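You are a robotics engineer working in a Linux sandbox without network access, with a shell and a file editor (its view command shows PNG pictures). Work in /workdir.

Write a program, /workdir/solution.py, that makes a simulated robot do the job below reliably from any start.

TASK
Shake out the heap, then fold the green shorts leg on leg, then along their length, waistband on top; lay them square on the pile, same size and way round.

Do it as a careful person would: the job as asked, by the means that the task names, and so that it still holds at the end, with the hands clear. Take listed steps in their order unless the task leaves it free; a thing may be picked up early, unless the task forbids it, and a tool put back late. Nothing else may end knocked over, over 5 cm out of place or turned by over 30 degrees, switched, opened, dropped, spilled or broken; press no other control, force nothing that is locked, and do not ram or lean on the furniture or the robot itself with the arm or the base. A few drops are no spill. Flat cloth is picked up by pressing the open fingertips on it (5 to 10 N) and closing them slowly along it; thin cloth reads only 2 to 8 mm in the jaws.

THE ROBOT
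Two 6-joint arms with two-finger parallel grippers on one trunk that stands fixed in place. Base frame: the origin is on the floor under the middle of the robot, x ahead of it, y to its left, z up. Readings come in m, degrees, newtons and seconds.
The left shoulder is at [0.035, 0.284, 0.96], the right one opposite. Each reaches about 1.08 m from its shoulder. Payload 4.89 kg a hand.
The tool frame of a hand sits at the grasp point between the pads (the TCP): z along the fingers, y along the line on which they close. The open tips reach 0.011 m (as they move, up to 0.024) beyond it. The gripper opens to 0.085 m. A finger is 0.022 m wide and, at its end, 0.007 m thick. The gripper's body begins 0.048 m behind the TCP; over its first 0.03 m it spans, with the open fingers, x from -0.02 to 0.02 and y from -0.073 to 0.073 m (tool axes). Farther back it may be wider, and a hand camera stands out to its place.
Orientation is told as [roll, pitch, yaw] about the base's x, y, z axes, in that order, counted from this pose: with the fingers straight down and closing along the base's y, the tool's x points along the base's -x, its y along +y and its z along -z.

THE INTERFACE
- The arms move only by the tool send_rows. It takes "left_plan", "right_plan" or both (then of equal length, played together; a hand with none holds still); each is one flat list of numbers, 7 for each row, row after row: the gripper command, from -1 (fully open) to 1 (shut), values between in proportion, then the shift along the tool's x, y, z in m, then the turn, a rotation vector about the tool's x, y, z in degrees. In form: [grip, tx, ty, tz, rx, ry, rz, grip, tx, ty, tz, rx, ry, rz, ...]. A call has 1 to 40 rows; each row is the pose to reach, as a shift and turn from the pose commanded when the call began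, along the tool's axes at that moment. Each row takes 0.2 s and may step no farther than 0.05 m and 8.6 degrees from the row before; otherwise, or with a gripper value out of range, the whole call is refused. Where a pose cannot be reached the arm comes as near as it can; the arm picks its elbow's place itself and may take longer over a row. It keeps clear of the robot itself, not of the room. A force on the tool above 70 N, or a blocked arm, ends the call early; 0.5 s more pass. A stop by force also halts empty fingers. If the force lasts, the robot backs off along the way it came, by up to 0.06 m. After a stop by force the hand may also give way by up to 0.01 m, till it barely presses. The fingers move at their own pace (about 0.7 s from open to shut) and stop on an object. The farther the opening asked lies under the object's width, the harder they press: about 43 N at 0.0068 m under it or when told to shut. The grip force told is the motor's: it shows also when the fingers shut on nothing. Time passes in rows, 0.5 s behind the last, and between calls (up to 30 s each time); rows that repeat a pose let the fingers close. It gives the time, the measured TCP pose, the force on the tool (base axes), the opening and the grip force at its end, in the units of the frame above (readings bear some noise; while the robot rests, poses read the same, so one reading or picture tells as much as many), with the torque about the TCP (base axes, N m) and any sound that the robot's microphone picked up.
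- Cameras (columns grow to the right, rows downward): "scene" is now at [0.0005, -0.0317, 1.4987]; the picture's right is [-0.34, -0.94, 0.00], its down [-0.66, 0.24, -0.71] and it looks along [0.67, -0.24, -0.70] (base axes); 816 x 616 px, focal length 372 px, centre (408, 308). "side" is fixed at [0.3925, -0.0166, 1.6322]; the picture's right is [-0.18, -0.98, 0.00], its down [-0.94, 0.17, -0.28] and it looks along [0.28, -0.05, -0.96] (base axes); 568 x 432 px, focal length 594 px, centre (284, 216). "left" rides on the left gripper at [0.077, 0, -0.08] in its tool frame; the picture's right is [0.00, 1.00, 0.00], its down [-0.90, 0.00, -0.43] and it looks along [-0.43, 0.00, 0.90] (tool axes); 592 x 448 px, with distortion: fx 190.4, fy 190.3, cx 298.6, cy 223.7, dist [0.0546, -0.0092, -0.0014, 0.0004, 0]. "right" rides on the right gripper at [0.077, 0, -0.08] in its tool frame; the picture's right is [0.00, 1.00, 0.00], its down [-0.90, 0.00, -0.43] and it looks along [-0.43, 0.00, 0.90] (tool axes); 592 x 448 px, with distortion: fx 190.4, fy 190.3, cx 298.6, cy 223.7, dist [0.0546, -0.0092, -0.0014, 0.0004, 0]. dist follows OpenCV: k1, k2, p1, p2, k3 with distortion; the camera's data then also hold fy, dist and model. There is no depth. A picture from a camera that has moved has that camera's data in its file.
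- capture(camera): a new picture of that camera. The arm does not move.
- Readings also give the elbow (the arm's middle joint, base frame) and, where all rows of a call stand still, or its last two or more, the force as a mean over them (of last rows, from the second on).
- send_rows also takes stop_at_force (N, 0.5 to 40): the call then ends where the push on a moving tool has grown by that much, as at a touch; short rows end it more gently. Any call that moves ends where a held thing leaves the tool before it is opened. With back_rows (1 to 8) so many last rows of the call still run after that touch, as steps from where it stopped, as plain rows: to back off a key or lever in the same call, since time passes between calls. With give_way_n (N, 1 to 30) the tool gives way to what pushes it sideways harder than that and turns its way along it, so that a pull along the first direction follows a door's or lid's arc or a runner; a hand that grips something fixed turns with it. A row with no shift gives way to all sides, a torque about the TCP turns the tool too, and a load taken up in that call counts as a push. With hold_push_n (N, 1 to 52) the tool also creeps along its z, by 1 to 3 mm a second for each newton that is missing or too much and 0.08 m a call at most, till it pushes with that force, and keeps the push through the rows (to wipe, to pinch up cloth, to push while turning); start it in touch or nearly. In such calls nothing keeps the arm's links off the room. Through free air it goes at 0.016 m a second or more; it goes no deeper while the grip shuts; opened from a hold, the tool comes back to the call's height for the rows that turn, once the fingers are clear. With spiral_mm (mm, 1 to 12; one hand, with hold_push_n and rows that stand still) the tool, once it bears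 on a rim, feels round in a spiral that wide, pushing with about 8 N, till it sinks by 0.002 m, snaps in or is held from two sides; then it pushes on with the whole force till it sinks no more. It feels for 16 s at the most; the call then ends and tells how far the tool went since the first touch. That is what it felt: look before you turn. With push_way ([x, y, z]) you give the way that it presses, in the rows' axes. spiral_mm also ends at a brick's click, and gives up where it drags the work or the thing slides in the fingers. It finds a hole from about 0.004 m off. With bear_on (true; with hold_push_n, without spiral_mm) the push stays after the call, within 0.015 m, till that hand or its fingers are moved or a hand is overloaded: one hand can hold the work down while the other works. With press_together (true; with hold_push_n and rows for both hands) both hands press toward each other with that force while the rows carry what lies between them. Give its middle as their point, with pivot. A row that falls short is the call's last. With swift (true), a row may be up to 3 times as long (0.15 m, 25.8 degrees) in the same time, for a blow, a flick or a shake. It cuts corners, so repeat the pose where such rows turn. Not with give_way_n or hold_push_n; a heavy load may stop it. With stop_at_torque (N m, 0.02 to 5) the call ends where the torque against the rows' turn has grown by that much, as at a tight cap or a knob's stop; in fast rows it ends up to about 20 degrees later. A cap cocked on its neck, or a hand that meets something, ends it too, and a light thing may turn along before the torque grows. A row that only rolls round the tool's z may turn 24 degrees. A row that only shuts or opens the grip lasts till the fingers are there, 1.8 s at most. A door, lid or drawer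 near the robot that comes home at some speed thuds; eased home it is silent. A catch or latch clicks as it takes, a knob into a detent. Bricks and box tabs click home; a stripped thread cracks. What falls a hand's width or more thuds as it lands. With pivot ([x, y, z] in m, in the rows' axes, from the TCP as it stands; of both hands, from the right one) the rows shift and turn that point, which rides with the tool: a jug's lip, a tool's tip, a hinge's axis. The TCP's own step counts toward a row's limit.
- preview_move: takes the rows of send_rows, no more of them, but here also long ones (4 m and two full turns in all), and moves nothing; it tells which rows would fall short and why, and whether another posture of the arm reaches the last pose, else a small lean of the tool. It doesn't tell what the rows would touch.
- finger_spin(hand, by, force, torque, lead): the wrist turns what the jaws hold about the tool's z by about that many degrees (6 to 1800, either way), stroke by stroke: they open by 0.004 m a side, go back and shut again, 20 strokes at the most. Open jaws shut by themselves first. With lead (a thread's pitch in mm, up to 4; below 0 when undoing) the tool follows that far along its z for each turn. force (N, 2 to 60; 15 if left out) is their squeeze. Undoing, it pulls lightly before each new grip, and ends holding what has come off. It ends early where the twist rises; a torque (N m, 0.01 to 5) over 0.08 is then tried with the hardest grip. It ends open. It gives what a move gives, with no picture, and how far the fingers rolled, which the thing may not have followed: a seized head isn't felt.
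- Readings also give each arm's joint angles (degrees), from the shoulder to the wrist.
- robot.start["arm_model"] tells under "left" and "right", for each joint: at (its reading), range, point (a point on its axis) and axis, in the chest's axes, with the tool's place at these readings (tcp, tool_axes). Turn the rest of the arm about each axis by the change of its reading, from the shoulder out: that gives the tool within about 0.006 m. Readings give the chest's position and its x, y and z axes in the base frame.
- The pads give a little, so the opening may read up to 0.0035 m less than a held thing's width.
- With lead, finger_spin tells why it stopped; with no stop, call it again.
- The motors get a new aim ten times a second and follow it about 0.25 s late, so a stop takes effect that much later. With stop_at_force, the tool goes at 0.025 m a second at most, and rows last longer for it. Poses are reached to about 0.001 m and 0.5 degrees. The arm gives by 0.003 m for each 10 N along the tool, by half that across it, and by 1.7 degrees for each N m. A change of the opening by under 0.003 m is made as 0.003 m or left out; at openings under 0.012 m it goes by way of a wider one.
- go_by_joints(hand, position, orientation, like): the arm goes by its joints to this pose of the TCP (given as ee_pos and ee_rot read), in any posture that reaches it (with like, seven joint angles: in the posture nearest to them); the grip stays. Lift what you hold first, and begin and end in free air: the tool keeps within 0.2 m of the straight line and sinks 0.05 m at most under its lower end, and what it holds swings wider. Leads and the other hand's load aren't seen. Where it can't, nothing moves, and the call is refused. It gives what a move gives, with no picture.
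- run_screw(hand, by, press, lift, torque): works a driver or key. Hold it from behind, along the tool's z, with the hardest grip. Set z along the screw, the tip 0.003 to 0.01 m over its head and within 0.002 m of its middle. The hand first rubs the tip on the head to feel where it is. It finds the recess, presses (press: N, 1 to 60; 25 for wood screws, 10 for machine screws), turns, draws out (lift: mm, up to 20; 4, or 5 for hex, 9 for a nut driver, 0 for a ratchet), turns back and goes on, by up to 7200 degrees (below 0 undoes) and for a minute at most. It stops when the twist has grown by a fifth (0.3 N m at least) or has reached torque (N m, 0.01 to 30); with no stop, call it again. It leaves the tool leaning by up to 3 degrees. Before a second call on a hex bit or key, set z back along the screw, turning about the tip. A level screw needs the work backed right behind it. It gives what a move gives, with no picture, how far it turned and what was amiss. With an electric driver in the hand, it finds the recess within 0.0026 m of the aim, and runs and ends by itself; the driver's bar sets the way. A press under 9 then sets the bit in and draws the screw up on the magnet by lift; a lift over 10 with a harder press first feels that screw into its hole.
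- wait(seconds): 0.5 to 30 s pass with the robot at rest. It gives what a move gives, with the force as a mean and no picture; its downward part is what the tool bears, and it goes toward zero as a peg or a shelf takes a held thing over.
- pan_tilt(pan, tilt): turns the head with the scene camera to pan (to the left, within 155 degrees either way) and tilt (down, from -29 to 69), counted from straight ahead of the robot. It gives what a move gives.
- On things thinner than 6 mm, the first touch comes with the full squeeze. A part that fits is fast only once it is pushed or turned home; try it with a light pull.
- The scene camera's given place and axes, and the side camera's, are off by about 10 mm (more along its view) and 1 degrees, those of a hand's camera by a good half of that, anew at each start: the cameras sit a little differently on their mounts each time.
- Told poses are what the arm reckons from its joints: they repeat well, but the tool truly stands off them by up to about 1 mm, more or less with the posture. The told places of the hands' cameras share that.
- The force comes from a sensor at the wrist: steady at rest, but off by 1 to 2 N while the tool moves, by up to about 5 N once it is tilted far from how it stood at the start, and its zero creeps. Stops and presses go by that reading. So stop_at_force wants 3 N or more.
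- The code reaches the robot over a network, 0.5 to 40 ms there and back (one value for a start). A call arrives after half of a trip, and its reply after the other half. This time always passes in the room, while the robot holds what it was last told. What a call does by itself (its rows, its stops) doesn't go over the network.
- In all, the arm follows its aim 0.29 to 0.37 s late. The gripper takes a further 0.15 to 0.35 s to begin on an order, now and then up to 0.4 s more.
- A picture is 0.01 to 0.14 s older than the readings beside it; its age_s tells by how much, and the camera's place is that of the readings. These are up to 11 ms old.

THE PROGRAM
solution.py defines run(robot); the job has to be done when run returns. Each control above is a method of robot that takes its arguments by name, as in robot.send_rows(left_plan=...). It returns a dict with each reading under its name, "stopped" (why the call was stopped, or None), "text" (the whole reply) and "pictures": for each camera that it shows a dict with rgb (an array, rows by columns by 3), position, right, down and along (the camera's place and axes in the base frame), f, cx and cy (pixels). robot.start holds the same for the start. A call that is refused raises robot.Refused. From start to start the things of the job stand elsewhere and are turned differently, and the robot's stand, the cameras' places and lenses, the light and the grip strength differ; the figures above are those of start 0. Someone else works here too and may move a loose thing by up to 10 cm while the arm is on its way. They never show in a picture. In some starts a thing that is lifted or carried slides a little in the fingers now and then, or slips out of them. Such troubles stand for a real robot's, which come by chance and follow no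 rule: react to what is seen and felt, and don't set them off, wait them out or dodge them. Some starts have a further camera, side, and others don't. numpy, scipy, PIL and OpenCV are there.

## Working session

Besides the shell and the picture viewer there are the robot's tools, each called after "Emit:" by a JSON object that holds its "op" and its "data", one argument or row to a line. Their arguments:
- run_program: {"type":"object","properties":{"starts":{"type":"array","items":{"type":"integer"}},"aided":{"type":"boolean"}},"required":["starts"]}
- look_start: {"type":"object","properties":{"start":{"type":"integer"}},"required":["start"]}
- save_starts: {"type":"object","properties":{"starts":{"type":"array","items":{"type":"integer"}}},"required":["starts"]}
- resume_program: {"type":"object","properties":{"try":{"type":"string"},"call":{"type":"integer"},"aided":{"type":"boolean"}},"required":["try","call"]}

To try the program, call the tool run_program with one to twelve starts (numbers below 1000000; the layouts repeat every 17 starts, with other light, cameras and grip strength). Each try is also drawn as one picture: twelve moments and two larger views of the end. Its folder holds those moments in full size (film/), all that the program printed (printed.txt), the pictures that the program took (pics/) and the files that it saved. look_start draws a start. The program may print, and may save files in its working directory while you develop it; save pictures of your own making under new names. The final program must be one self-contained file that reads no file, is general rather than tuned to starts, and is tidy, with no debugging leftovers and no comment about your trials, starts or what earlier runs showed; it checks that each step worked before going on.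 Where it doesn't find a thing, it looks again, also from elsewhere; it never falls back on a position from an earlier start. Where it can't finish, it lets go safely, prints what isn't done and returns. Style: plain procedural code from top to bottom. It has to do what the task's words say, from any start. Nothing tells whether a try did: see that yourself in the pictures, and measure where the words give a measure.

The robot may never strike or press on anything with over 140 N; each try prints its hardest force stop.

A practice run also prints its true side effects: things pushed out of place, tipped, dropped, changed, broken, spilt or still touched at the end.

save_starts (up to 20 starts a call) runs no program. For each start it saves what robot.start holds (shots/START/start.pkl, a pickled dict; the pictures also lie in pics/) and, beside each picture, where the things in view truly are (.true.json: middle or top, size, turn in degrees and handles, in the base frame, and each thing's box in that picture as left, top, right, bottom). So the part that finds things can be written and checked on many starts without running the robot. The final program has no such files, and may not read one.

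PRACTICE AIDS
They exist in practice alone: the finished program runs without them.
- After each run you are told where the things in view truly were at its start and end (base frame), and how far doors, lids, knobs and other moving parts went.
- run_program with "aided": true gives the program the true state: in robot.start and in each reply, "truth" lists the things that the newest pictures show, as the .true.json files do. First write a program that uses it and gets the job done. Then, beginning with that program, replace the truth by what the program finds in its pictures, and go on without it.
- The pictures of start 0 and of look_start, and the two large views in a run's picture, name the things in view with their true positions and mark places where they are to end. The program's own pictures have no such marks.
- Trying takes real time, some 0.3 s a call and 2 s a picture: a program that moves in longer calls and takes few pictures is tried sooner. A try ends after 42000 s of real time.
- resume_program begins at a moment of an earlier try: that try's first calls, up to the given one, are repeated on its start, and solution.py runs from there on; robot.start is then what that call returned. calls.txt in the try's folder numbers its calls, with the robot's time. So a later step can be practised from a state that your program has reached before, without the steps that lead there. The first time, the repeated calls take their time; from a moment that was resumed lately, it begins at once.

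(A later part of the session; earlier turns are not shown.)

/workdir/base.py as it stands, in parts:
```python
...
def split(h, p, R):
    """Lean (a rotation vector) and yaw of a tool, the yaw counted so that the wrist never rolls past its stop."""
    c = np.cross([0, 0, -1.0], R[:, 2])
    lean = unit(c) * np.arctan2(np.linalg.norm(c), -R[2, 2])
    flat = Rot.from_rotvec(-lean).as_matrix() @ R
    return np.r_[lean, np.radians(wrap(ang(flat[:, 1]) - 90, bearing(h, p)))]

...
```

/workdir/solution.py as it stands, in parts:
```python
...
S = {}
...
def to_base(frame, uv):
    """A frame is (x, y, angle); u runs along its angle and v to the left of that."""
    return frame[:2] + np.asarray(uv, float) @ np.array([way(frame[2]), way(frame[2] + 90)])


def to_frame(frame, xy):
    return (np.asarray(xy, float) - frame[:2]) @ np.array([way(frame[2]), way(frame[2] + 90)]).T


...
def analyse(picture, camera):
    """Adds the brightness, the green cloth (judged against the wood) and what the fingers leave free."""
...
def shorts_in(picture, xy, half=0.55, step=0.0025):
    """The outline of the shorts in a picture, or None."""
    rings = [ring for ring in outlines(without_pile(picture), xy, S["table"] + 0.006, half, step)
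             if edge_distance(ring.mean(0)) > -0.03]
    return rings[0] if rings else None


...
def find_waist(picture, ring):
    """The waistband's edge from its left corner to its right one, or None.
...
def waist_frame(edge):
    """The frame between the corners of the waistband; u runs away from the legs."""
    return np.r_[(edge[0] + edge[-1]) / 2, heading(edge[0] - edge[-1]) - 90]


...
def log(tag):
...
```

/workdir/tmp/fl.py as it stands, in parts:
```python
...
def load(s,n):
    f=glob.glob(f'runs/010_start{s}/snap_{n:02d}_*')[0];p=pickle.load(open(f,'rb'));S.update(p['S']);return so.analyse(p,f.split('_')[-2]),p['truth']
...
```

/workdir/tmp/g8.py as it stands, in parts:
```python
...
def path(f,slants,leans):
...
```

View /workdir/tmp/b.png

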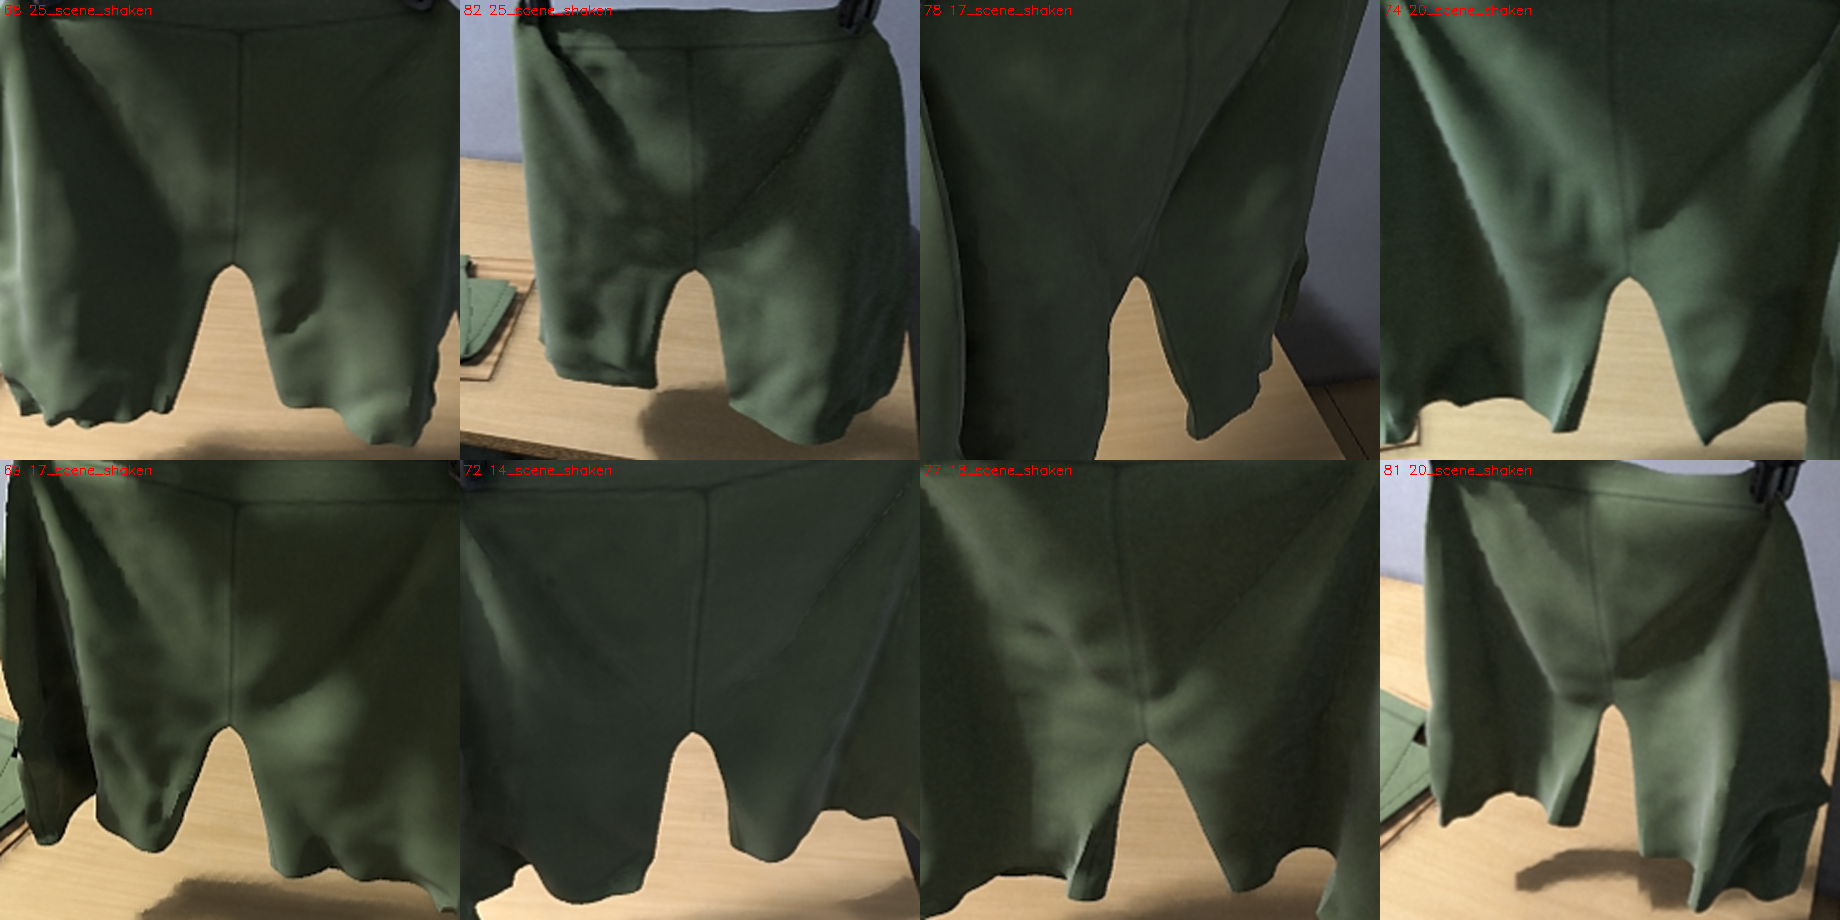

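View /workdir/tmp/a.png

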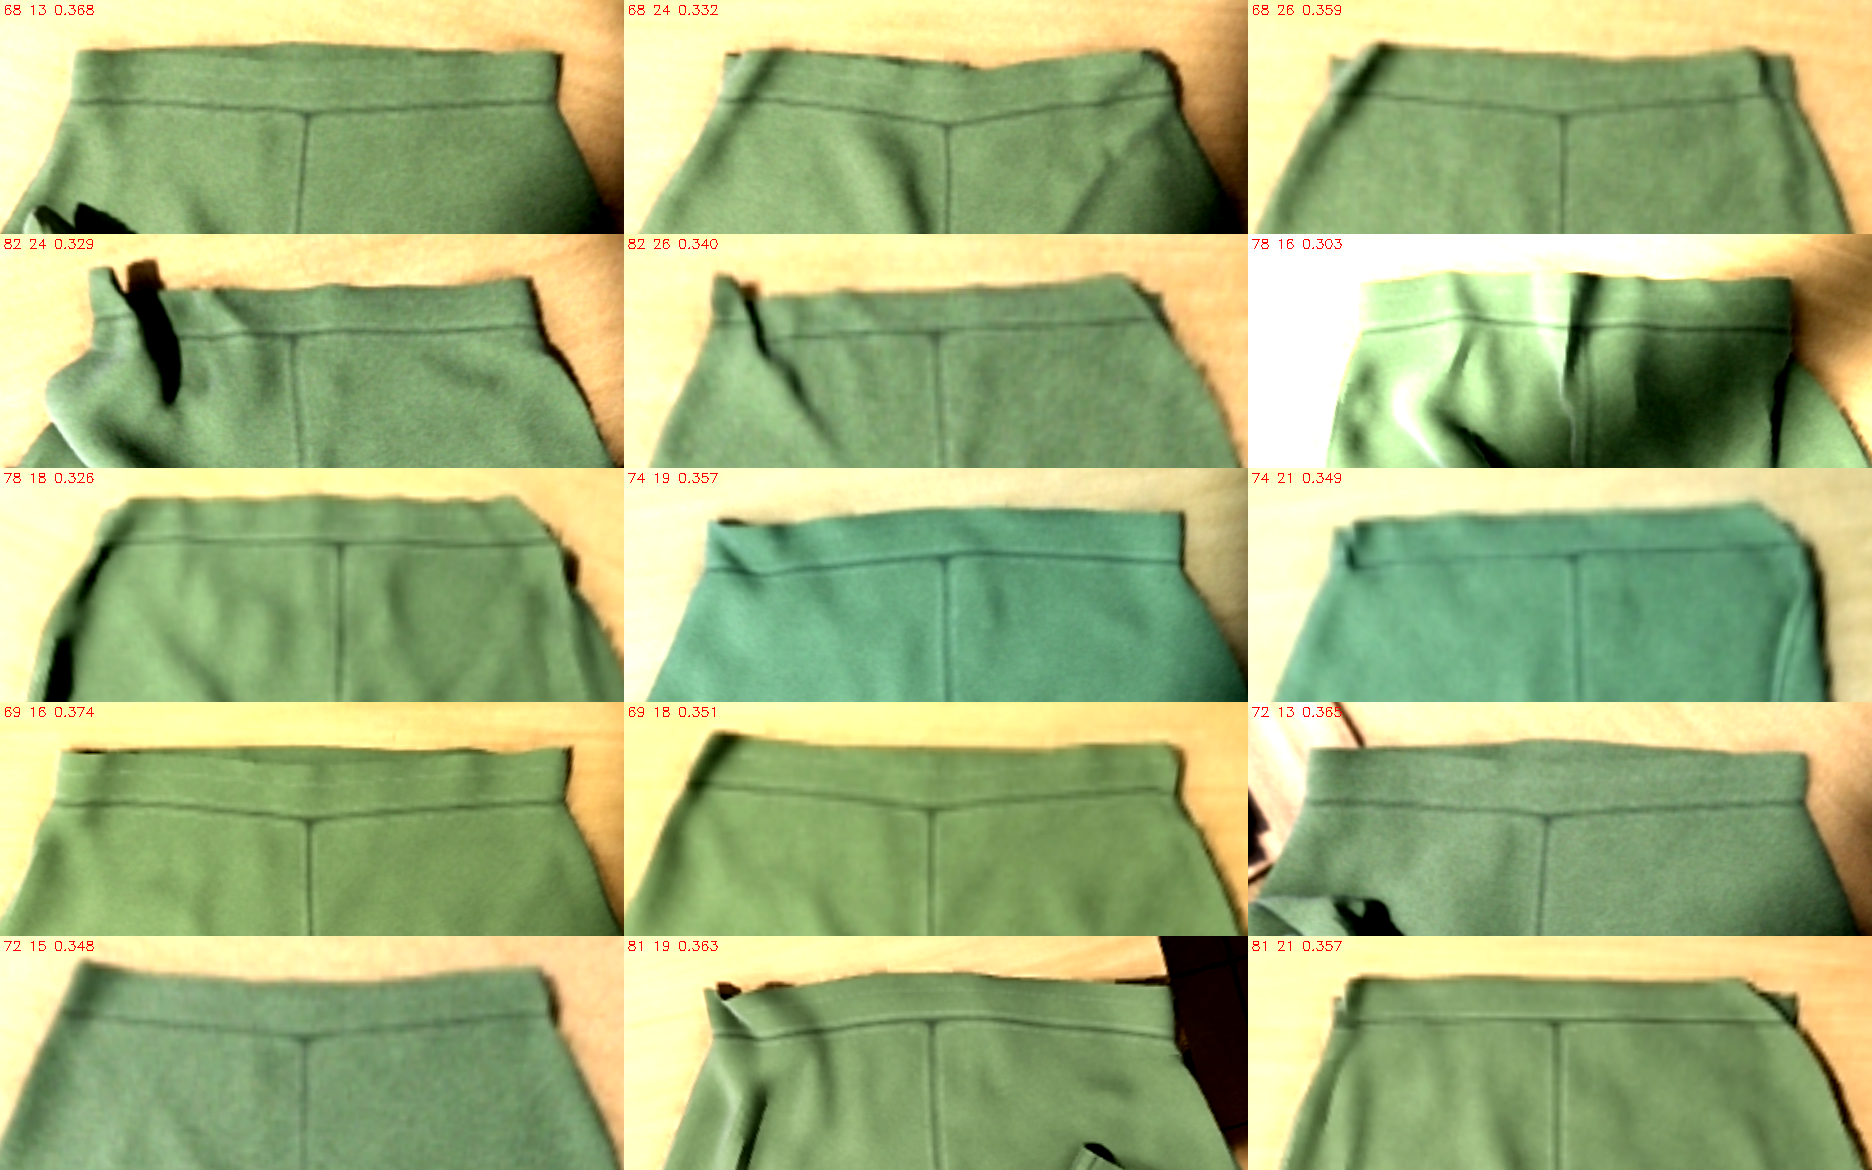

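```bash
cd /workdir && cat > fw.py <<'E'
import sys,glob,pickle,cv2,numpy as np,re
sys.path.insert(0,'/workdir')
import solution as so
# evaluates find_waist on all saved "see spread" pictures
rows=[]
for d in sorted(glob.glob('runs/01[56789]_start*')+glob.glob('runs/02*_start*')):
    try: L=open(d+'/log.txt').read().split('\n')
    except: continue
    n=None
    for l in L:
        if l.startswith('    snap'): n=int(l.split()[1])
        if l.startswith('[see spread'):
            f=glob.glob(f'{d}/snap_{n:02d}_*')[0];p=pickle.load(open(f,'rb'))
            if p['S'].get('flat') is None or not p.get('truth'): continue
            so.S.update(p['S']);so.S['reading']=p['reading'];q=so.analyse(p,f.split('_')[3])
            ring=so.shorts_in(q,so.to_base(so.S['flat'],[-.13,0]),.4,.002)
            if ring is None: continue
            out=[];so.log=lambda t:out.append(t);so.dev_waist=lambda *a:0
            e=so.find_waist(q,ring)
            W=np.array(p['truth']['own_corners'])[2:,:2];fr=so.waist_frame(W[np.argsort(-W[:,1])])
            uv=so.to_frame(fr,ring);near=np.abs(uv[:,1])<.12
            over=uv[near,0].max() if near.any() else 9
            cd=[np.linalg.norm(ring-w,axis=1).min() for w in W]
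            best=max(out,key=lambda t:float(t.split()[1])) if out else 'edge -9'
            err=np.linalg.norm(e[[0,-1],None]-W,axis=2).min(1).round(3) if e is not None else ''
            rows.append((float(best.split()[1]),d[5:]+'#%d'%n,best,'| W %.3f over %.3f cd %.3f %.3f ang %.0f'%(np.linalg.norm(W[0]-W[1]),over,*cd,fr[2]-so.S['flat'][2]),err))
for r in sorted(rows,key=lambda r:r[0]):
    if r[0]>0.2 or (float(r[3].split()[2])>.3 and float(r[3].split()[4])<.03): print(*r[1:])
E
python fw.py
```

```text
018_start54#16 edge -2.60 seam 0.18 chord 0.338 crook 0.022 filled 0.10 | W 0.340 over 0.028 cd 0.004 0.009 ang 12 
018_start51#15 edge 0.17 seam 0.28 chord 0.331 crook 0.035 filled 0.99 | W 0.306 over -0.002 cd 0.018 0.002 ang 9 
018_start55#19 edge 0.36 seam 0.76 chord 0.371 crook 0.043 filled 0.87 | W 0.200 over 0.383 cd 0.015 0.184 ang -62 
019_start82#17 edge 0.38 seam 0.62 chord 0.319 crook 0.033 filled 0.96 | W 0.080 over 0.279 cd 0.009 0.017 ang 47 
017_start50#21 edge 0.39 seam 0.59 chord 0.386 crook 0.019 filled 0.94 | W 0.282 over 0.115 cd 0.030 0.009 ang -40 
018_start60#17 edge 0.44 seam 0.83 chord 0.333 crook 0.036 filled 0.90 | W 0.305 over -0.015 cd 0.003 0.001 ang 8 
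017_start40#20 edge 0.45 seam 0.99 chord 0.331 crook 0.028 filled 0.85 | W 0.190 over 0.040 cd 0.037 0.016 ang 55 
018_start63#16 edge 0.48 seam 0.65 chord 0.396 crook 0.045 filled 0.98 | W 0.251 over 0.038 cd 0.001 0.039 ang -1 
018_start65#20 edge 0.59 seam 0.83 chord 0.370 crook 0.050 filled 0.99 | W 0.285 over 0.030 cd 0.005 0.005 ang 9 
018_start55#23 edge 0.61 seam 0.67 chord 0.405 crook 0.037 filled 1.00 | W 0.248 over 0.065 cd 0.044 0.002 ang 10 
017_start40#14 edge 0.70 seam 0.72 chord 0.381 crook 0.031 filled 1.00 | W 0.345 over 0.042 cd 0.002 0.026 ang 6 
018_start67#16 edge 0.72 seam 0.76 chord 0.354 crook 0.024 filled 1.00 | W 0.371 over 0.020 cd 0.002 0.010 ang 28 
019_start71#15 edge 0.76 seam 0.77 chord 0.382 crook 0.006 filled 1.00 | W 0.368 over -0.009 cd 0.009 0.012 ang 0 [0.019 0.009]
019_start84#15 edge 0.76 seam 0.76 chord 0.373 crook 0.015 filled 1.00 | W 0.337 over 0.038 cd 0.038 0.020 ang -9 [0.027 0.045]
017_start48#15 edge 0.77 seam 0.99 chord 0.377 crook 0.031 filled 0.93 | W 0.370 over 0.032 cd 0.001 0.008 ang 32 [0.008 0.001]
017_start39#15 edge 0.78 seam 0.85 chord 0.340 crook 0.018 filled 1.00 | W 0.345 over 0.020 cd 0.005 0.002 ang 17 [0.01  0.005]
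017_start37#15 edge 0.81 seam 0.86 chord 0.398 crook 0.019 filled 1.00 | W 0.358 over 0.037 cd 0.025 0.020 ang -6 [0.022 0.035]
019_start72#12 edge 0.83 seam 0.83 chord 0.378 crook 0.006 filled 1.00 | W 0.365 over 0.013 cd 0.002 0.010 ang 22 [0.017 0.002]
019_start70#15 edge 0.88 seam 0.90 chord 0.382 crook 0.009 filled 1.00 | W 0.369 over 0.001 cd 0.002 0.005 ang 2 [0.007 0.013]
019_start78#15 edge 0.89 seam 1.00 chord 0.321 crook 0.010 filled 1.00 | W 0.303 over 0.006 cd 0.008 0.001 ang -6 [0.008 0.025]
019_start82#23 edge 0.89 seam 0.99 chord 0.324 crook 0.022 filled 1.00 | W 0.328 over 0.001 cd 0.008 0.004 ang -19 [0.014 0.007]
019_start68#23 edge 0.91 seam 1.00 chord 0.328 crook 0.009 filled 1.00 | W 0.332 over 0.001 cd 0.003 0.006 ang -4 [0.006 0.003]
019_start68#12 edge 0.92 seam 0.93 chord 0.367 crook 0.008 filled 1.00 | W 0.368 over 0.007 cd 0.002 0.001 ang 12 [0.001 0.002]
019_start69#15 edge 0.93 seam 0.96 chord 0.389 crook 0.006 filled 1.00 | W 0.374 over 0.004 cd 0.005 0.005 ang 1 [0.008 0.009]
016_start4#14 edge 0.94 seam 0.98 chord 0.359 crook 0.024 filled 1.00 | W 0.361 over 0.029 cd 0.006 0.007 ang 5 [0.008 0.006]
016_start10#18 edge 0.95 seam 0.97 chord 0.384 crook 0.007 filled 1.00 | W 0.356 over -0.006 cd 0.010 0.008 ang 1 [0.017 0.017]
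018_start57#15 edge 0.95 seam 1.00 chord 0.374 crook 0.005 filled 0.98 | W 0.370 over 0.002 cd 0.003 0.001 ang 22 [0.003 0.003]
018_start53#20 edge 0.96 seam 0.99 chord 0.389 crook 0.010 filled 1.00 | W 0.373 over 0.012 cd 0.003 0.014 ang -1 [0.024 0.013]
018_start58#16 edge 0.97 seam 1.00 chord 0.361 crook 0.015 filled 1.00 | W 0.360 over 0.017 cd 0.002 0.003 ang -18 [0.003 0.005]
019_start74#18 edge 0.97 seam 1.00 chord 0.360 crook 0.011 filled 1.00 | W 0.357 over 0.012 cd 0.004 0.006 ang -3 [0.004 0.007]
019_start80#12 edge 0.97 seam 0.97 chord 0.371 crook 0.010 filled 1.00 | W 0.369 over 0.012 cd 0.001 0.006 ang 18 [0.006 0.001]
016_start0#14 edge 0.98 seam 1.00 chord 0.365 crook 0.014 filled 1.00 | W 0.362 over 0.011 cd 0.009 0.002 ang -17 [0.013 0.01 ]
016_start1#15 edge 0.98 seam 1.00 chord 0.367 crook 0.005 filled 1.00 | W 0.367 over -0.000 cd 0.003 0.004 ang 4 [0.005 0.003]
016_start13#14 edge 0.98 seam 1.00 chord 0.363 crook 0.016 filled 1.00 | W 0.347 over -0.000 cd 0.003 0.008 ang 4 [0.012 0.006]
017_start36#18 edge 0.98 seam 1.00 chord 0.364 crook 0.019 filled 1.00 | W 0.353 over -0.009 cd 0.006 0.005 ang -20 [0.01  0.009]
017_start42#14 edge 0.98 seam 1.00 chord 0.366 crook 0.005 filled 1.00 | W 0.367 over 0.000 cd 0.004 0.002 ang 18 [0.003 0.005]
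019_start77#16 edge 0.98 seam 1.00 chord 0.363 crook 0.006 filled 1.00 | W 0.351 over 0.004 cd 0.002 0.008 ang -2 [0.002 0.017]
019_start81#18 edge 0.98 seam 1.00 chord 0.365 crook 0.013 filled 1.00 | W 0.363 over 0.017 cd 0.002 0.004 ang -15 [0.002 0.008]
016_start3#15 edge 0.99 seam 1.00 chord 0.378 crook 0.009 filled 1.00 | W 0.366 over 0.004 cd 0.001 0.002 ang -18 [0.012 0.001]
016_start5#18 edge 0.99 seam 1.00 chord 0.380 crook 0.004 filled 1.00 | W 0.376 over 0.004 cd 0.003 0.005 ang 5 [0.008 0.003]
017_start47#22 edge 0.99 seam 1.00 chord 0.382 crook 0.004 filled 1.00 | W 0.374 over 0.006 cd 0.001 0.005 ang 8 [0.005 0.005]
017_start49#15 edge 0.99 seam 1.00 chord 0.370 crook 0.004 filled 1.00 | W 0.360 over 0.002 cd 0.001 0.002 ang 8 [0.01  0.001]
018_start52#27 edge 0.99 seam 1.00 chord 0.378 crook 0.024 filled 1.00 | W 0.367 over 0.020 cd 0.005 0.002 ang 1 [0.018 0.009]
016_start12#17 edge 1.00 seam 1.00 chord 0.374 crook 0.007 filled 1.00 | W 0.360 over 0.010 cd 0.002 0.008 ang 1 [0.004 0.01 ]
016_start7#18 edge 1.00 seam 1.00 chord 0.374 crook 0.007 filled 1.00 | W 0.373 over 0.006 cd 0.002 0.003 ang 4 [0.003 0.002]
```

```bash
cd /workdir; ls; wc -l src/*.py; cat build.sh; cat src/a_core.py
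```

```text
base.py
build.sh
crop.py
e1.py
e2.py
e3.py
e4.py
e5.py
e6.py
e7.py
e8.py
e9.py
ed.py
fl.py
fw.py
geo.py
hc.py
hp.py
hs.py
mk.sh
mock.py
mock2.py
mock3.py
mont.py
pics
pl.py
plog.py
runs
shots
sm.py
sn.py
solution.py
sp.py
src
start0
te.py
tmp
tv.py
wz.py
  390 src/a_core.py
  306 src/b_survey.py
  552 src/c_fold.py
   28 src/x_prev.py
   41 src/y_dry.py
   60 src/z_dev.py
 1377 total
cat src/a_core.py src/b_survey.py src/c_fold.py src/z_dev.py > solution.py
"""Shakes out a heap of green shorts, folds them twice and lays them on their pile."""
import re
import pickle, time  #dev

import cv2
import numpy as np
from scipy.spatial import cKDTree
from scipy.spatial.transform import Rotation

# The cut of the shorts in m: half widths, and lengths counted from the top of the waistband.
WAIST, HIP = 0.184, 0.27
BAND, RISE, LENGTH = 0.034, 0.275, 0.475
# A folded pair, seen from above: u from the second fold to the waistband, v to the left.
PACK = np.array([[0, 0], [0, -0.285], [0.05, -0.31], [0.205, -0.317], [0.205, -0.225], [0.278, -0.195], [0.278, 0]])
SIZE = np.ptp(PACK, axis=0)
MIDDLE = (PACK.min(0) + PACK.max(0)) / 2
# The pile's height over the table, and half the size of the board under it.
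PILE_HEIGHT, BOARD = 0.04, np.array([0.163, 0.175])

HANDS = ("left", "right")
SIDE = {"left": 1.0, "right": -1.0}
OTHER = {"left": "right", "right": "left"}
BASE = {h: np.array([0.06, 0.42 * SIDE[h]]) for h in HANDS}
DOWN = np.diag([-1.0, 1.0, -1.0])
OPEN = 0.085
# Until the first of these times (s) a flaw is a reason to start over; after the second no new attempt begins.
FUSSY, PATIENCE = 560, 800
# What the open gripper hides of the right half of its camera's picture, in focal lengths.
FINGERS = np.array([[0.26, 0.6], [0.26, 0.11], [0.5, 0.11], [2.0, 0.9], [2.0, 2.0]])
S = {}


class Trouble(Exception):
    """A step did not work."""


def demand(good, flaw):
    if not good and S["reading"]["time"] < FUSSY:
        raise Trouble(flaw)
    if not good:
        print("Not quite done:", flaw)


# ---------------------------------------------------------------- plane geometry

def unit(v):
    return np.asarray(v, float) / max(np.linalg.norm(v), 1e-9)


def heading(v):
    return np.degrees(np.arctan2(v[1], v[0]))


def way(angle):
    return np.array([np.cos(np.radians(angle)), np.sin(np.radians(angle))])


def wrap(angle, about=0.0, period=360.0):
    return (angle - about + period / 2) % period - period / 2 + about


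def to_base(frame, uv):
    """A frame is (x, y, angle); u runs along its angle and v to the left of that."""
    return frame[:2] + np.asarray(uv, float) @ np.array([way(frame[2]), way(frame[2] + 90)])


def to_frame(frame, xy):
    return (np.asarray(xy, float) - frame[:2]) @ np.array([way(frame[2]), way(frame[2] + 90)]).T


def resample(polygon, step):
    ring = np.vstack([polygon, polygon[:1]])
    arc = np.r_[0, np.cumsum(np.linalg.norm(np.diff(ring, axis=0), axis=1))]
    marks = np.arange(0, arc[-1], step)
    return np.c_[np.interp(marks, arc, ring[:, 0]), np.interp(marks, arc, ring[:, 1])]


def area(polygon):
    x, y = polygon.T
    return 0.5 * (x @ np.roll(y, -1) - y @ np.roll(x, -1))


# ---------------------------------------------------------------- arms
# A pose is [x, y, z, yaw, lean_x, lean_y]; the lean (degrees) tells where the fingers point.

def axes(pose):
    lean, yaw = (cv2.Rodrigues(np.radians(turn))[0] for turn in ([pose[5], -pose[4], 0.0], [0.0, 0.0, pose[3]]))
    return lean @ yaw @ DOWN


def bearing(h, xy):
    return heading(np.asarray(xy[:2]) - [0.06, 0.3 * SIDE[h]])


def pose_of(h):
    p = np.array(S["reading"][h + "_ee_pos"], float)
    R = Rotation.from_euler("xyz", S["reading"][h + "_ee_rot"], degrees=True).as_matrix() @ DOWN
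    lean = unit(R[:2, 2]) * np.degrees(np.arccos(np.clip(-R[2, 2], -1, 1)))
    upright = Rotation.from_rotvec([-lean[1], lean[0], 0], degrees=True).as_matrix() @ R
    return np.r_[p, wrap(heading(upright[:, 1]) - 90, bearing(h, p)), lean]


def posture(h, pose):
    """How much room the arm has left in this pose (m), and its wrist points and elbow."""
    mirror = np.array([1.0, SIDE[h], 1.0])
    shoulder = np.array([0.06, 0.42, 0.96])
    R = axes(pose)
    x, z = R[:, 0] * mirror, R[:, 2] * mirror
    outer = pose[:3] * mirror - 0.242 * z - shoulder
    radius = max(np.hypot(outer[0], outer[1]), 0.13)
    turn = np.arctan2(outer[1], outer[0]) + np.arcsin(0.127 / radius)
    normal = np.array([np.sin(turn), -np.cos(turn), 0.0])
    link = unit(np.cross(normal, z))
    middle = outer - 0.1 * link
    inner = middle - 0.127 * normal
    span = np.linalg.norm(inner)
    ahead = (0.425 ** 2 - 0.392 ** 2 + span ** 2) / (2 * span)
    elbow = (ahead * inner + np.cross(normal, inner) * np.sqrt(max(0.425 ** 2 - ahead ** 2, 0))) / span
    bend = np.degrees(np.arccos(np.clip(z @ normal, -1, 1)))
    roll = np.degrees(np.arctan2(np.cross(-link, x) @ z, -link @ x))
    camera = pose[2] + R[2] @ [0.08, 0, -0.085] - S["table"]
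    room = min(0.8 - span, radius - 0.3, (65 - abs(bend - 90)) / 200, (160 - abs(roll)) / 200, camera - 0.04)
    return room, (np.array([outer, middle, inner, elbow]) + shoulder) * mirror


def arm_balls(h, pose):
    """Centres and radii of balls that fill the hand and the arm, with the room that the arms keep from each other."""
    outer, middle, inner, elbow = posture(h, pose)[1]
    shoulder, inward = np.r_[BASE[h], 0.96], unit(middle - inner)
    hand = np.array([[0, 0, 0], [0, 0.04, -0.055], [0, -0.04, -0.055], [0.08, 0, -0.085], [0, 0, -0.08], [0, 0, -0.13],
                     [0, 0, -0.18], [0, 0, -0.267]])
    centres = np.vstack([pose[:3] + hand @ axes(pose).T, np.linspace(outer, middle, 3)[1:], np.linspace(middle, inner, 3)[1:],
                         np.linspace(inner, elbow, 9)[1:], np.linspace(shoulder, elbow, 12) + 0.139 * inward,
                         elbow + 0.075 * (shoulder - elbow) + 0.16 * inward])
    return centres, np.repeat([0.025, 0.036, 0.06, 0.056, 0.048, 0.085], [1, 3, 2, 6, 20, 1])


def arm_gap(poses):
    (a, ra), (b, rb) = (arm_balls(h, poses[h]) for h in HANDS)
    return (np.linalg.norm(a[:, None] - b, axis=2) - ra[:, None] - rb).min()


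def reachable(h, xy, height, yaw, lean=(0, 0), along=None, most=60):
    """The pose at this height over the table, with the lean nearest to the wanted one that the arm can take.

    Where no lean will do, it is the nearest place that the arm can reach.
    """
    along = way(bearing(h, xy)) if along is None else along
    leans = [share * np.array(lean) + extra * along for share in ((1, 0.5, 0) if np.any(lean) else (1,))
             for extra in range(-most, most + 1, 5)]
    leans = sorted([v for v in leans if np.linalg.norm(v) < most + 1], key=lambda v: np.linalg.norm(v - lean))
    tries = []
    for tried in leans:
        pose = np.r_[xy, S["table"] + height, yaw, tried]
        tries.append((posture(h, pose)[0], pose))
        if tries[-1][0] > 0:
            return pose
    pose = max(tries, key=lambda tried: tried[0])[1]
    inward = np.r_[unit(BASE[h] - xy) * np.sign(np.linalg.norm(BASE[h] - xy) - 0.6), 0, 0, 0, 0]
    return next((pose + k * inward for k in np.arange(0.005, 0.3, 0.005) if posture(h, pose + k * inward)[0] > 0), pose)


def tip_length(opening):
    """How far the fingertips reach beyond the grasp point."""
    return 0.011 + 0.0575 * (np.sqrt(1 - (0.6436 - (OPEN - opening) / 0.115) ** 2) - 0.7654)


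def tips(pose, opening=0.0):
    return pose[:3] + axes(pose)[:, 2] * tip_length(opening)


def on_tips(h, xy, height, yaw, opening=0.0, lean=(0, 0), along=None, most=60):
    """The pose that has the middle between the fingertips over xy and the lower fingertip at this height."""
    pose = reachable(h, xy, height + 0.025, yaw, lean, along, most)
    R = axes(pose)
    pose[2] = S["table"] + height + 0.011 * abs(R[2, 0]) + (opening / 2 + 0.007) * abs(R[2, 1])
    pose[:3] -= R[:, 2] * tip_length(opening)
    return pose


def moved(h, pose, shift):
    return reachable(h, pose[:2] + shift[:2], pose[2] + shift[2] - S["table"], pose[3], pose[4:])


def width(h):
    return S["reading"][h + "_gripper_width"]


def check_hold():
    empty = [h for h in S["holding"] if width(h) < 0.0008]
    S["holding"] -= set(empty)
    if empty:
        raise Trouble("the %s hand has no cloth" % empty[0])


def play(paths, again=6, **options):
    """Sends paths, lists of (pose, opening) by hand. Returns whether a wanted touch ended them."""
    plans = {}
    for h, path in paths.items():
        now = pose_of(h)
        R = axes(now)
        rows = [[1 - 2 * opening / OPEN, *(R.T @ (pose[:3] - now[:3])),
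                 *Rotation.from_matrix(R.T @ axes(pose)).as_rotvec(degrees=True)] for pose, opening in path[:40]]
        plans[h + "_plan"] = np.ravel(rows).tolist()
        S["opening"][h] = path[-1][1]
    try:
        S["reading"] = S["robot"].send_rows(**plans, **options)
    except S["robot"].Refused as why:
        raise Trouble("a move was refused: %s" % why)
    stop = S["reading"]["stopped"]
    if stop: log("stop " + stop)  #dev
    check_hold()
    if stop and "left the tool" not in stop:
        if "stop_at_force" in options:
            return True
        raise Trouble(stop)
    marks = [dict(zip(paths, (pose for pose, _ in row))) for row in zip(*paths.values())]
    miss = [max(np.linalg.norm(pose_of(h)[:3] - mark[h][:3]) for h in paths) for mark in marks[:40]]
    if miss[-1] > 0.03: log("short %d %s" % (np.argmin(miss), S["reading"]["text"][:400].replace("\n", " ")))  #dev
    rest = marks[np.argmin(miss) + 1:] if stop or (miss[-1] > 0.03 and not options) else marks[40:]
    if not rest:
        return False
    if not again:
        raise Trouble("the arms do not get there")
    rest = steps({h: pose_of(h) for h in paths}, rest[0], 0.045, 8) + rest[1:]
    return play({h: [(mark[h], S["opening"][h]) for mark in rest] for h in paths}, again - 1, **options)


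def steps(start, end, step, turn):
    """Rows from one set of poses to another, none longer than step (m) or turn (degrees)."""
    count = 1
    for h in start:
        marks = Rotation.from_matrix([axes(pose) for pose in np.linspace(start[h], end[h], 7)])
        angle = 6 * np.degrees((marks[:-1].inv() * marks[1:]).magnitude().max())
        count = max(count, np.linalg.norm(end[h][:3] - start[h][:3]) / step, angle / turn)
    count = int(np.ceil(count - 1e-6))
    return [{h: start[h] + (end[h] - start[h]) * k / count for h in start} for k in range(1, count + 1)]


def route(stations, step):
    """The rows through stations, poses by hand; None if the arms would meet on the way."""
    now = {h: pose_of(h) for h in HANDS}
    least_gap = min(arm_gap(now) - 0.005, 0.0)
    rows = []
    for station in stations:
        end = {h: np.array(station.get(h, now[h]), float) for h in HANDS}
        for h in HANDS:
            end[h][3] = wrap(end[h][3], bearing(h, end[h]))
        rows += steps(now, end, step, 8.2)
        now = end
    if min(arm_gap(row) for row in rows) < least_gap: log("gaps %s %s" % (np.round([arm_gap(row) for row in rows], 2), min(rows, key=arm_gap)))  #dev
    return rows if min(arm_gap(row) for row in rows) >= least_gap else None


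def go(*stations, step=0.048, opening=None, **options):
    """Moves through stations; where the arms would meet on the way to the first, one hand goes ahead."""
    for lead in [[]] + [[{h: pose}] for h, pose in stations[0].items() if len(S["holding"]) < 2]:
        rows = route(lead + list(stations), step)
        if rows:
            break
    else:
        raise Trouble("the arms would meet")
    moving = [h for h in HANDS if any(h in station for station in stations)]
    opening = {**S["opening"], **(opening or {})}
    return play({h: [(row[h], opening[h]) for row in rows] for h in moving}, **options)


def shifted(hands, shift):
    return {h: pose_of(h) + np.r_[shift, 0, 0, 0] for h in hands}


def set_jaws(hands, opening):
    S["holding"] -= set(hands)
    play({h: [(pose_of(h), opening)] for h in hands})


def parked(h):
    y = SIDE[h] * max(SIDE[h] * S["work"][1] + 0.45, 0.25)
    return reachable(h, np.array([0.52, y]), 0.36, -45 * SIDE[h])


def with_other(poses):
    """Adds a pose for the other hand: parked, or leaned out of the way if it holds cloth."""
    for h in set(HANDS) - set(poses):
        tries = [moved(h, pose_of(h) - [0, 0, 0, 0, 0, lean * SIDE[h]], [0, 0, 0]) for lean in range(0, 50, 10)]
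        tries = tries if h in S["holding"] else [parked(h)]
        poses = {**poses, h: max(tries, key=lambda pose: min(arm_gap({**poses, h: pose}), 0.04))}
    return poses


# ---------------------------------------------------------------- pictures

def project(picture, points):
    d = np.asarray(points, float) - picture["position"]
    depth = d @ picture["along"]
    x, y = (d @ picture[k] / np.maximum(depth, 1e-3) for k in ("right", "down"))
    if picture.get("dist") is not None:
        k1, k2, p1, p2, k3 = picture["dist"]
        r = np.minimum(x * x + y * y, 4.5)
        gain = 1 + k1 * r + k2 * r ** 2 + k3 * r ** 3
        x, y = x * gain + 2 * p1 * x * y + p2 * (r + 2 * x * x), y * gain + p1 * (r + 2 * y * y) + 2 * p2 * x * y
    pixels = np.stack([picture["cx"] + picture["f"] * x, picture["cy"] + picture.get("fy", picture["f"]) * y], -1)
    return np.where((depth > 0.01)[..., None], np.clip(pixels, -1e4, 1e4), -1e4)


def take(camera):
    picture = S["robot"].capture(camera=camera)["pictures"][camera]
    if camera == "left":
        picture["position"] = picture["position"] + axes(pose_of(camera))[:, :2] @ S["camera shift"]
    keep(picture, camera)  #dev
    return analyse(picture, camera)


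def analyse(picture, camera):
    """Adds the brightness, the green cloth (judged against the wood) and what the fingers leave free."""
    rgb = cv2.GaussianBlur(picture["rgb"].astype(np.float32), (0, 0), 0.8) + 4
    over_red, over_blue = np.log(rgb[..., 1] / rgb[..., 0]), np.log(rgb[..., 1] / rgb[..., 2])
    if camera not in S["wood"]:
        wood = (over_blue - over_red > 0.3) & (over_red < 0) & (rgb.mean(-1) > 70)
        if wood.sum() > 2000:
            S["wood"][camera] = np.median(over_red[wood]), np.median(over_blue[wood])
    red, blue = S["wood"].get(camera, (-0.16, 0.37))
    a, b = over_red - red, over_blue - blue
    green = ((a > 0.15) & (b > -0.25) & (a + b > 0.04) & (rgb[..., 0] < 235)).astype(np.uint8)
    free = np.ones(green.shape, np.float32)
    if camera in HANDS:
        outline = np.vstack([FINGERS, FINGERS[::-1] * [-1, 1]]) * picture["f"] + [picture["cx"], picture["cy"]]
        cv2.fillPoly(free, [outline.astype(np.int32)], 0)
    return dict(picture, free=free, warmth=over_blue - over_red, light=np.log(picture["rgb"].mean(-1, dtype=np.float32) + 4),
                green=cv2.morphologyEx(green, cv2.MORPH_OPEN, np.ones((2, 2), np.uint8)).astype(np.float32))


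def sample(picture, layer, xy, z):
    """A layer of the picture at a grid of places on a level plane."""
    pixels = project(picture, np.concatenate([xy, np.full(xy.shape[:2] + (1,), z)], -1)).astype(np.float32)
    return cv2.remap(picture[layer], pixels[..., 0], pixels[..., 1], cv2.INTER_LINEAR)


def grid(centre, half, step, angle=0.0):
    marks = np.arange(-half, half, step)
    return to_base(np.r_[centre, angle], np.stack(np.meshgrid(marks, marks, indexing="ij"), -1))


def without_pile(picture):
    """The picture with the pile taken out of its green."""
    rim = to_base(S["pile"], PACK + 0.015 * np.sign(PACK - PACK.mean(0)))
    rim = resample(rim, 0.04)
    box = np.vstack([np.c_[rim, np.full(len(rim), S["table"] + z)] for z in (0.005, PILE_HEIGHT + 0.005)])
    pixels = project(picture, box)
    pixels = pixels[np.abs(pixels).max(1) < 5000].astype(np.int32)
    green = picture["green"].copy()
    if len(pixels) > 2:
        cv2.fillConvexPoly(green, cv2.convexHull(pixels), 0)
    return dict(picture, green=green)


def outlines(picture, centre, z, half=0.55, step=0.0025):
    """The outlines (counter-clockwise, a point every 4 mm) of the green things on a plane, largest first."""
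    xy = grid(centre, half, step)
    mask = ((sample(picture, "green", xy, z) > 0.5) & (sample(picture, "free", xy, z) > 0.5)).astype(np.uint8)
    mask = cv2.morphologyEx(mask, cv2.MORPH_CLOSE, np.ones((3, 3), np.uint8))
    mask = cv2.morphologyEx(mask, cv2.MORPH_OPEN, np.ones((3, 3), np.uint8))
    found = []
    for contour in cv2.findContours(mask, cv2.RETR_EXTERNAL, cv2.CHAIN_APPROX_NONE)[0]:
        ring = xy[contour[:, 0, 1], contour[:, 0, 0]]
        if abs(area(ring)) > 0.003:
            ring = sum(np.roll(ring, k, 0) for k in (-1, 0, 1)) / 3
            found.append(resample(ring if area(ring) > 0 else ring[::-1], 0.004))
    return sorted(found, key=area, reverse=True)


def match(outline, shape, angles):
    """The frame in which the shape lies best on the outline, and the distance left between them."""
    points = resample(shape, 0.005)
    tree, own_tree = cKDTree(outline), cKDTree(points)
    fits = []
    for angle in angles:
        frame = np.r_[outline.mean(0) - to_base(np.array([0, 0, angle]), points.mean(0)), angle]
        for _ in range(30):
            placed = to_base(frame, points)
            distance, index = tree.query(placed)
            weight = 1 / np.maximum(distance, 0.004)
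            middle, aim = np.average(placed, 0, weight), np.average(outline[index], 0, weight)
            m = ((placed - middle) * weight[:, None]).T @ (outline[index] - aim)
            turn = np.degrees(np.arctan2(m[0, 1] - m[1, 0], m[0, 0] + m[1, 1]))
            frame = np.r_[to_base(np.r_[aim, turn], frame[:2] - middle), frame[2] + turn]
        error = np.r_[distance, own_tree.query(to_frame(frame, outline))[0]]
        fits.append((np.sqrt(np.mean(error ** 2)), np.r_[frame[:2], wrap(frame[2])]))
    error, frame = min(fits, key=lambda fit: fit[0])
    return frame, error
```

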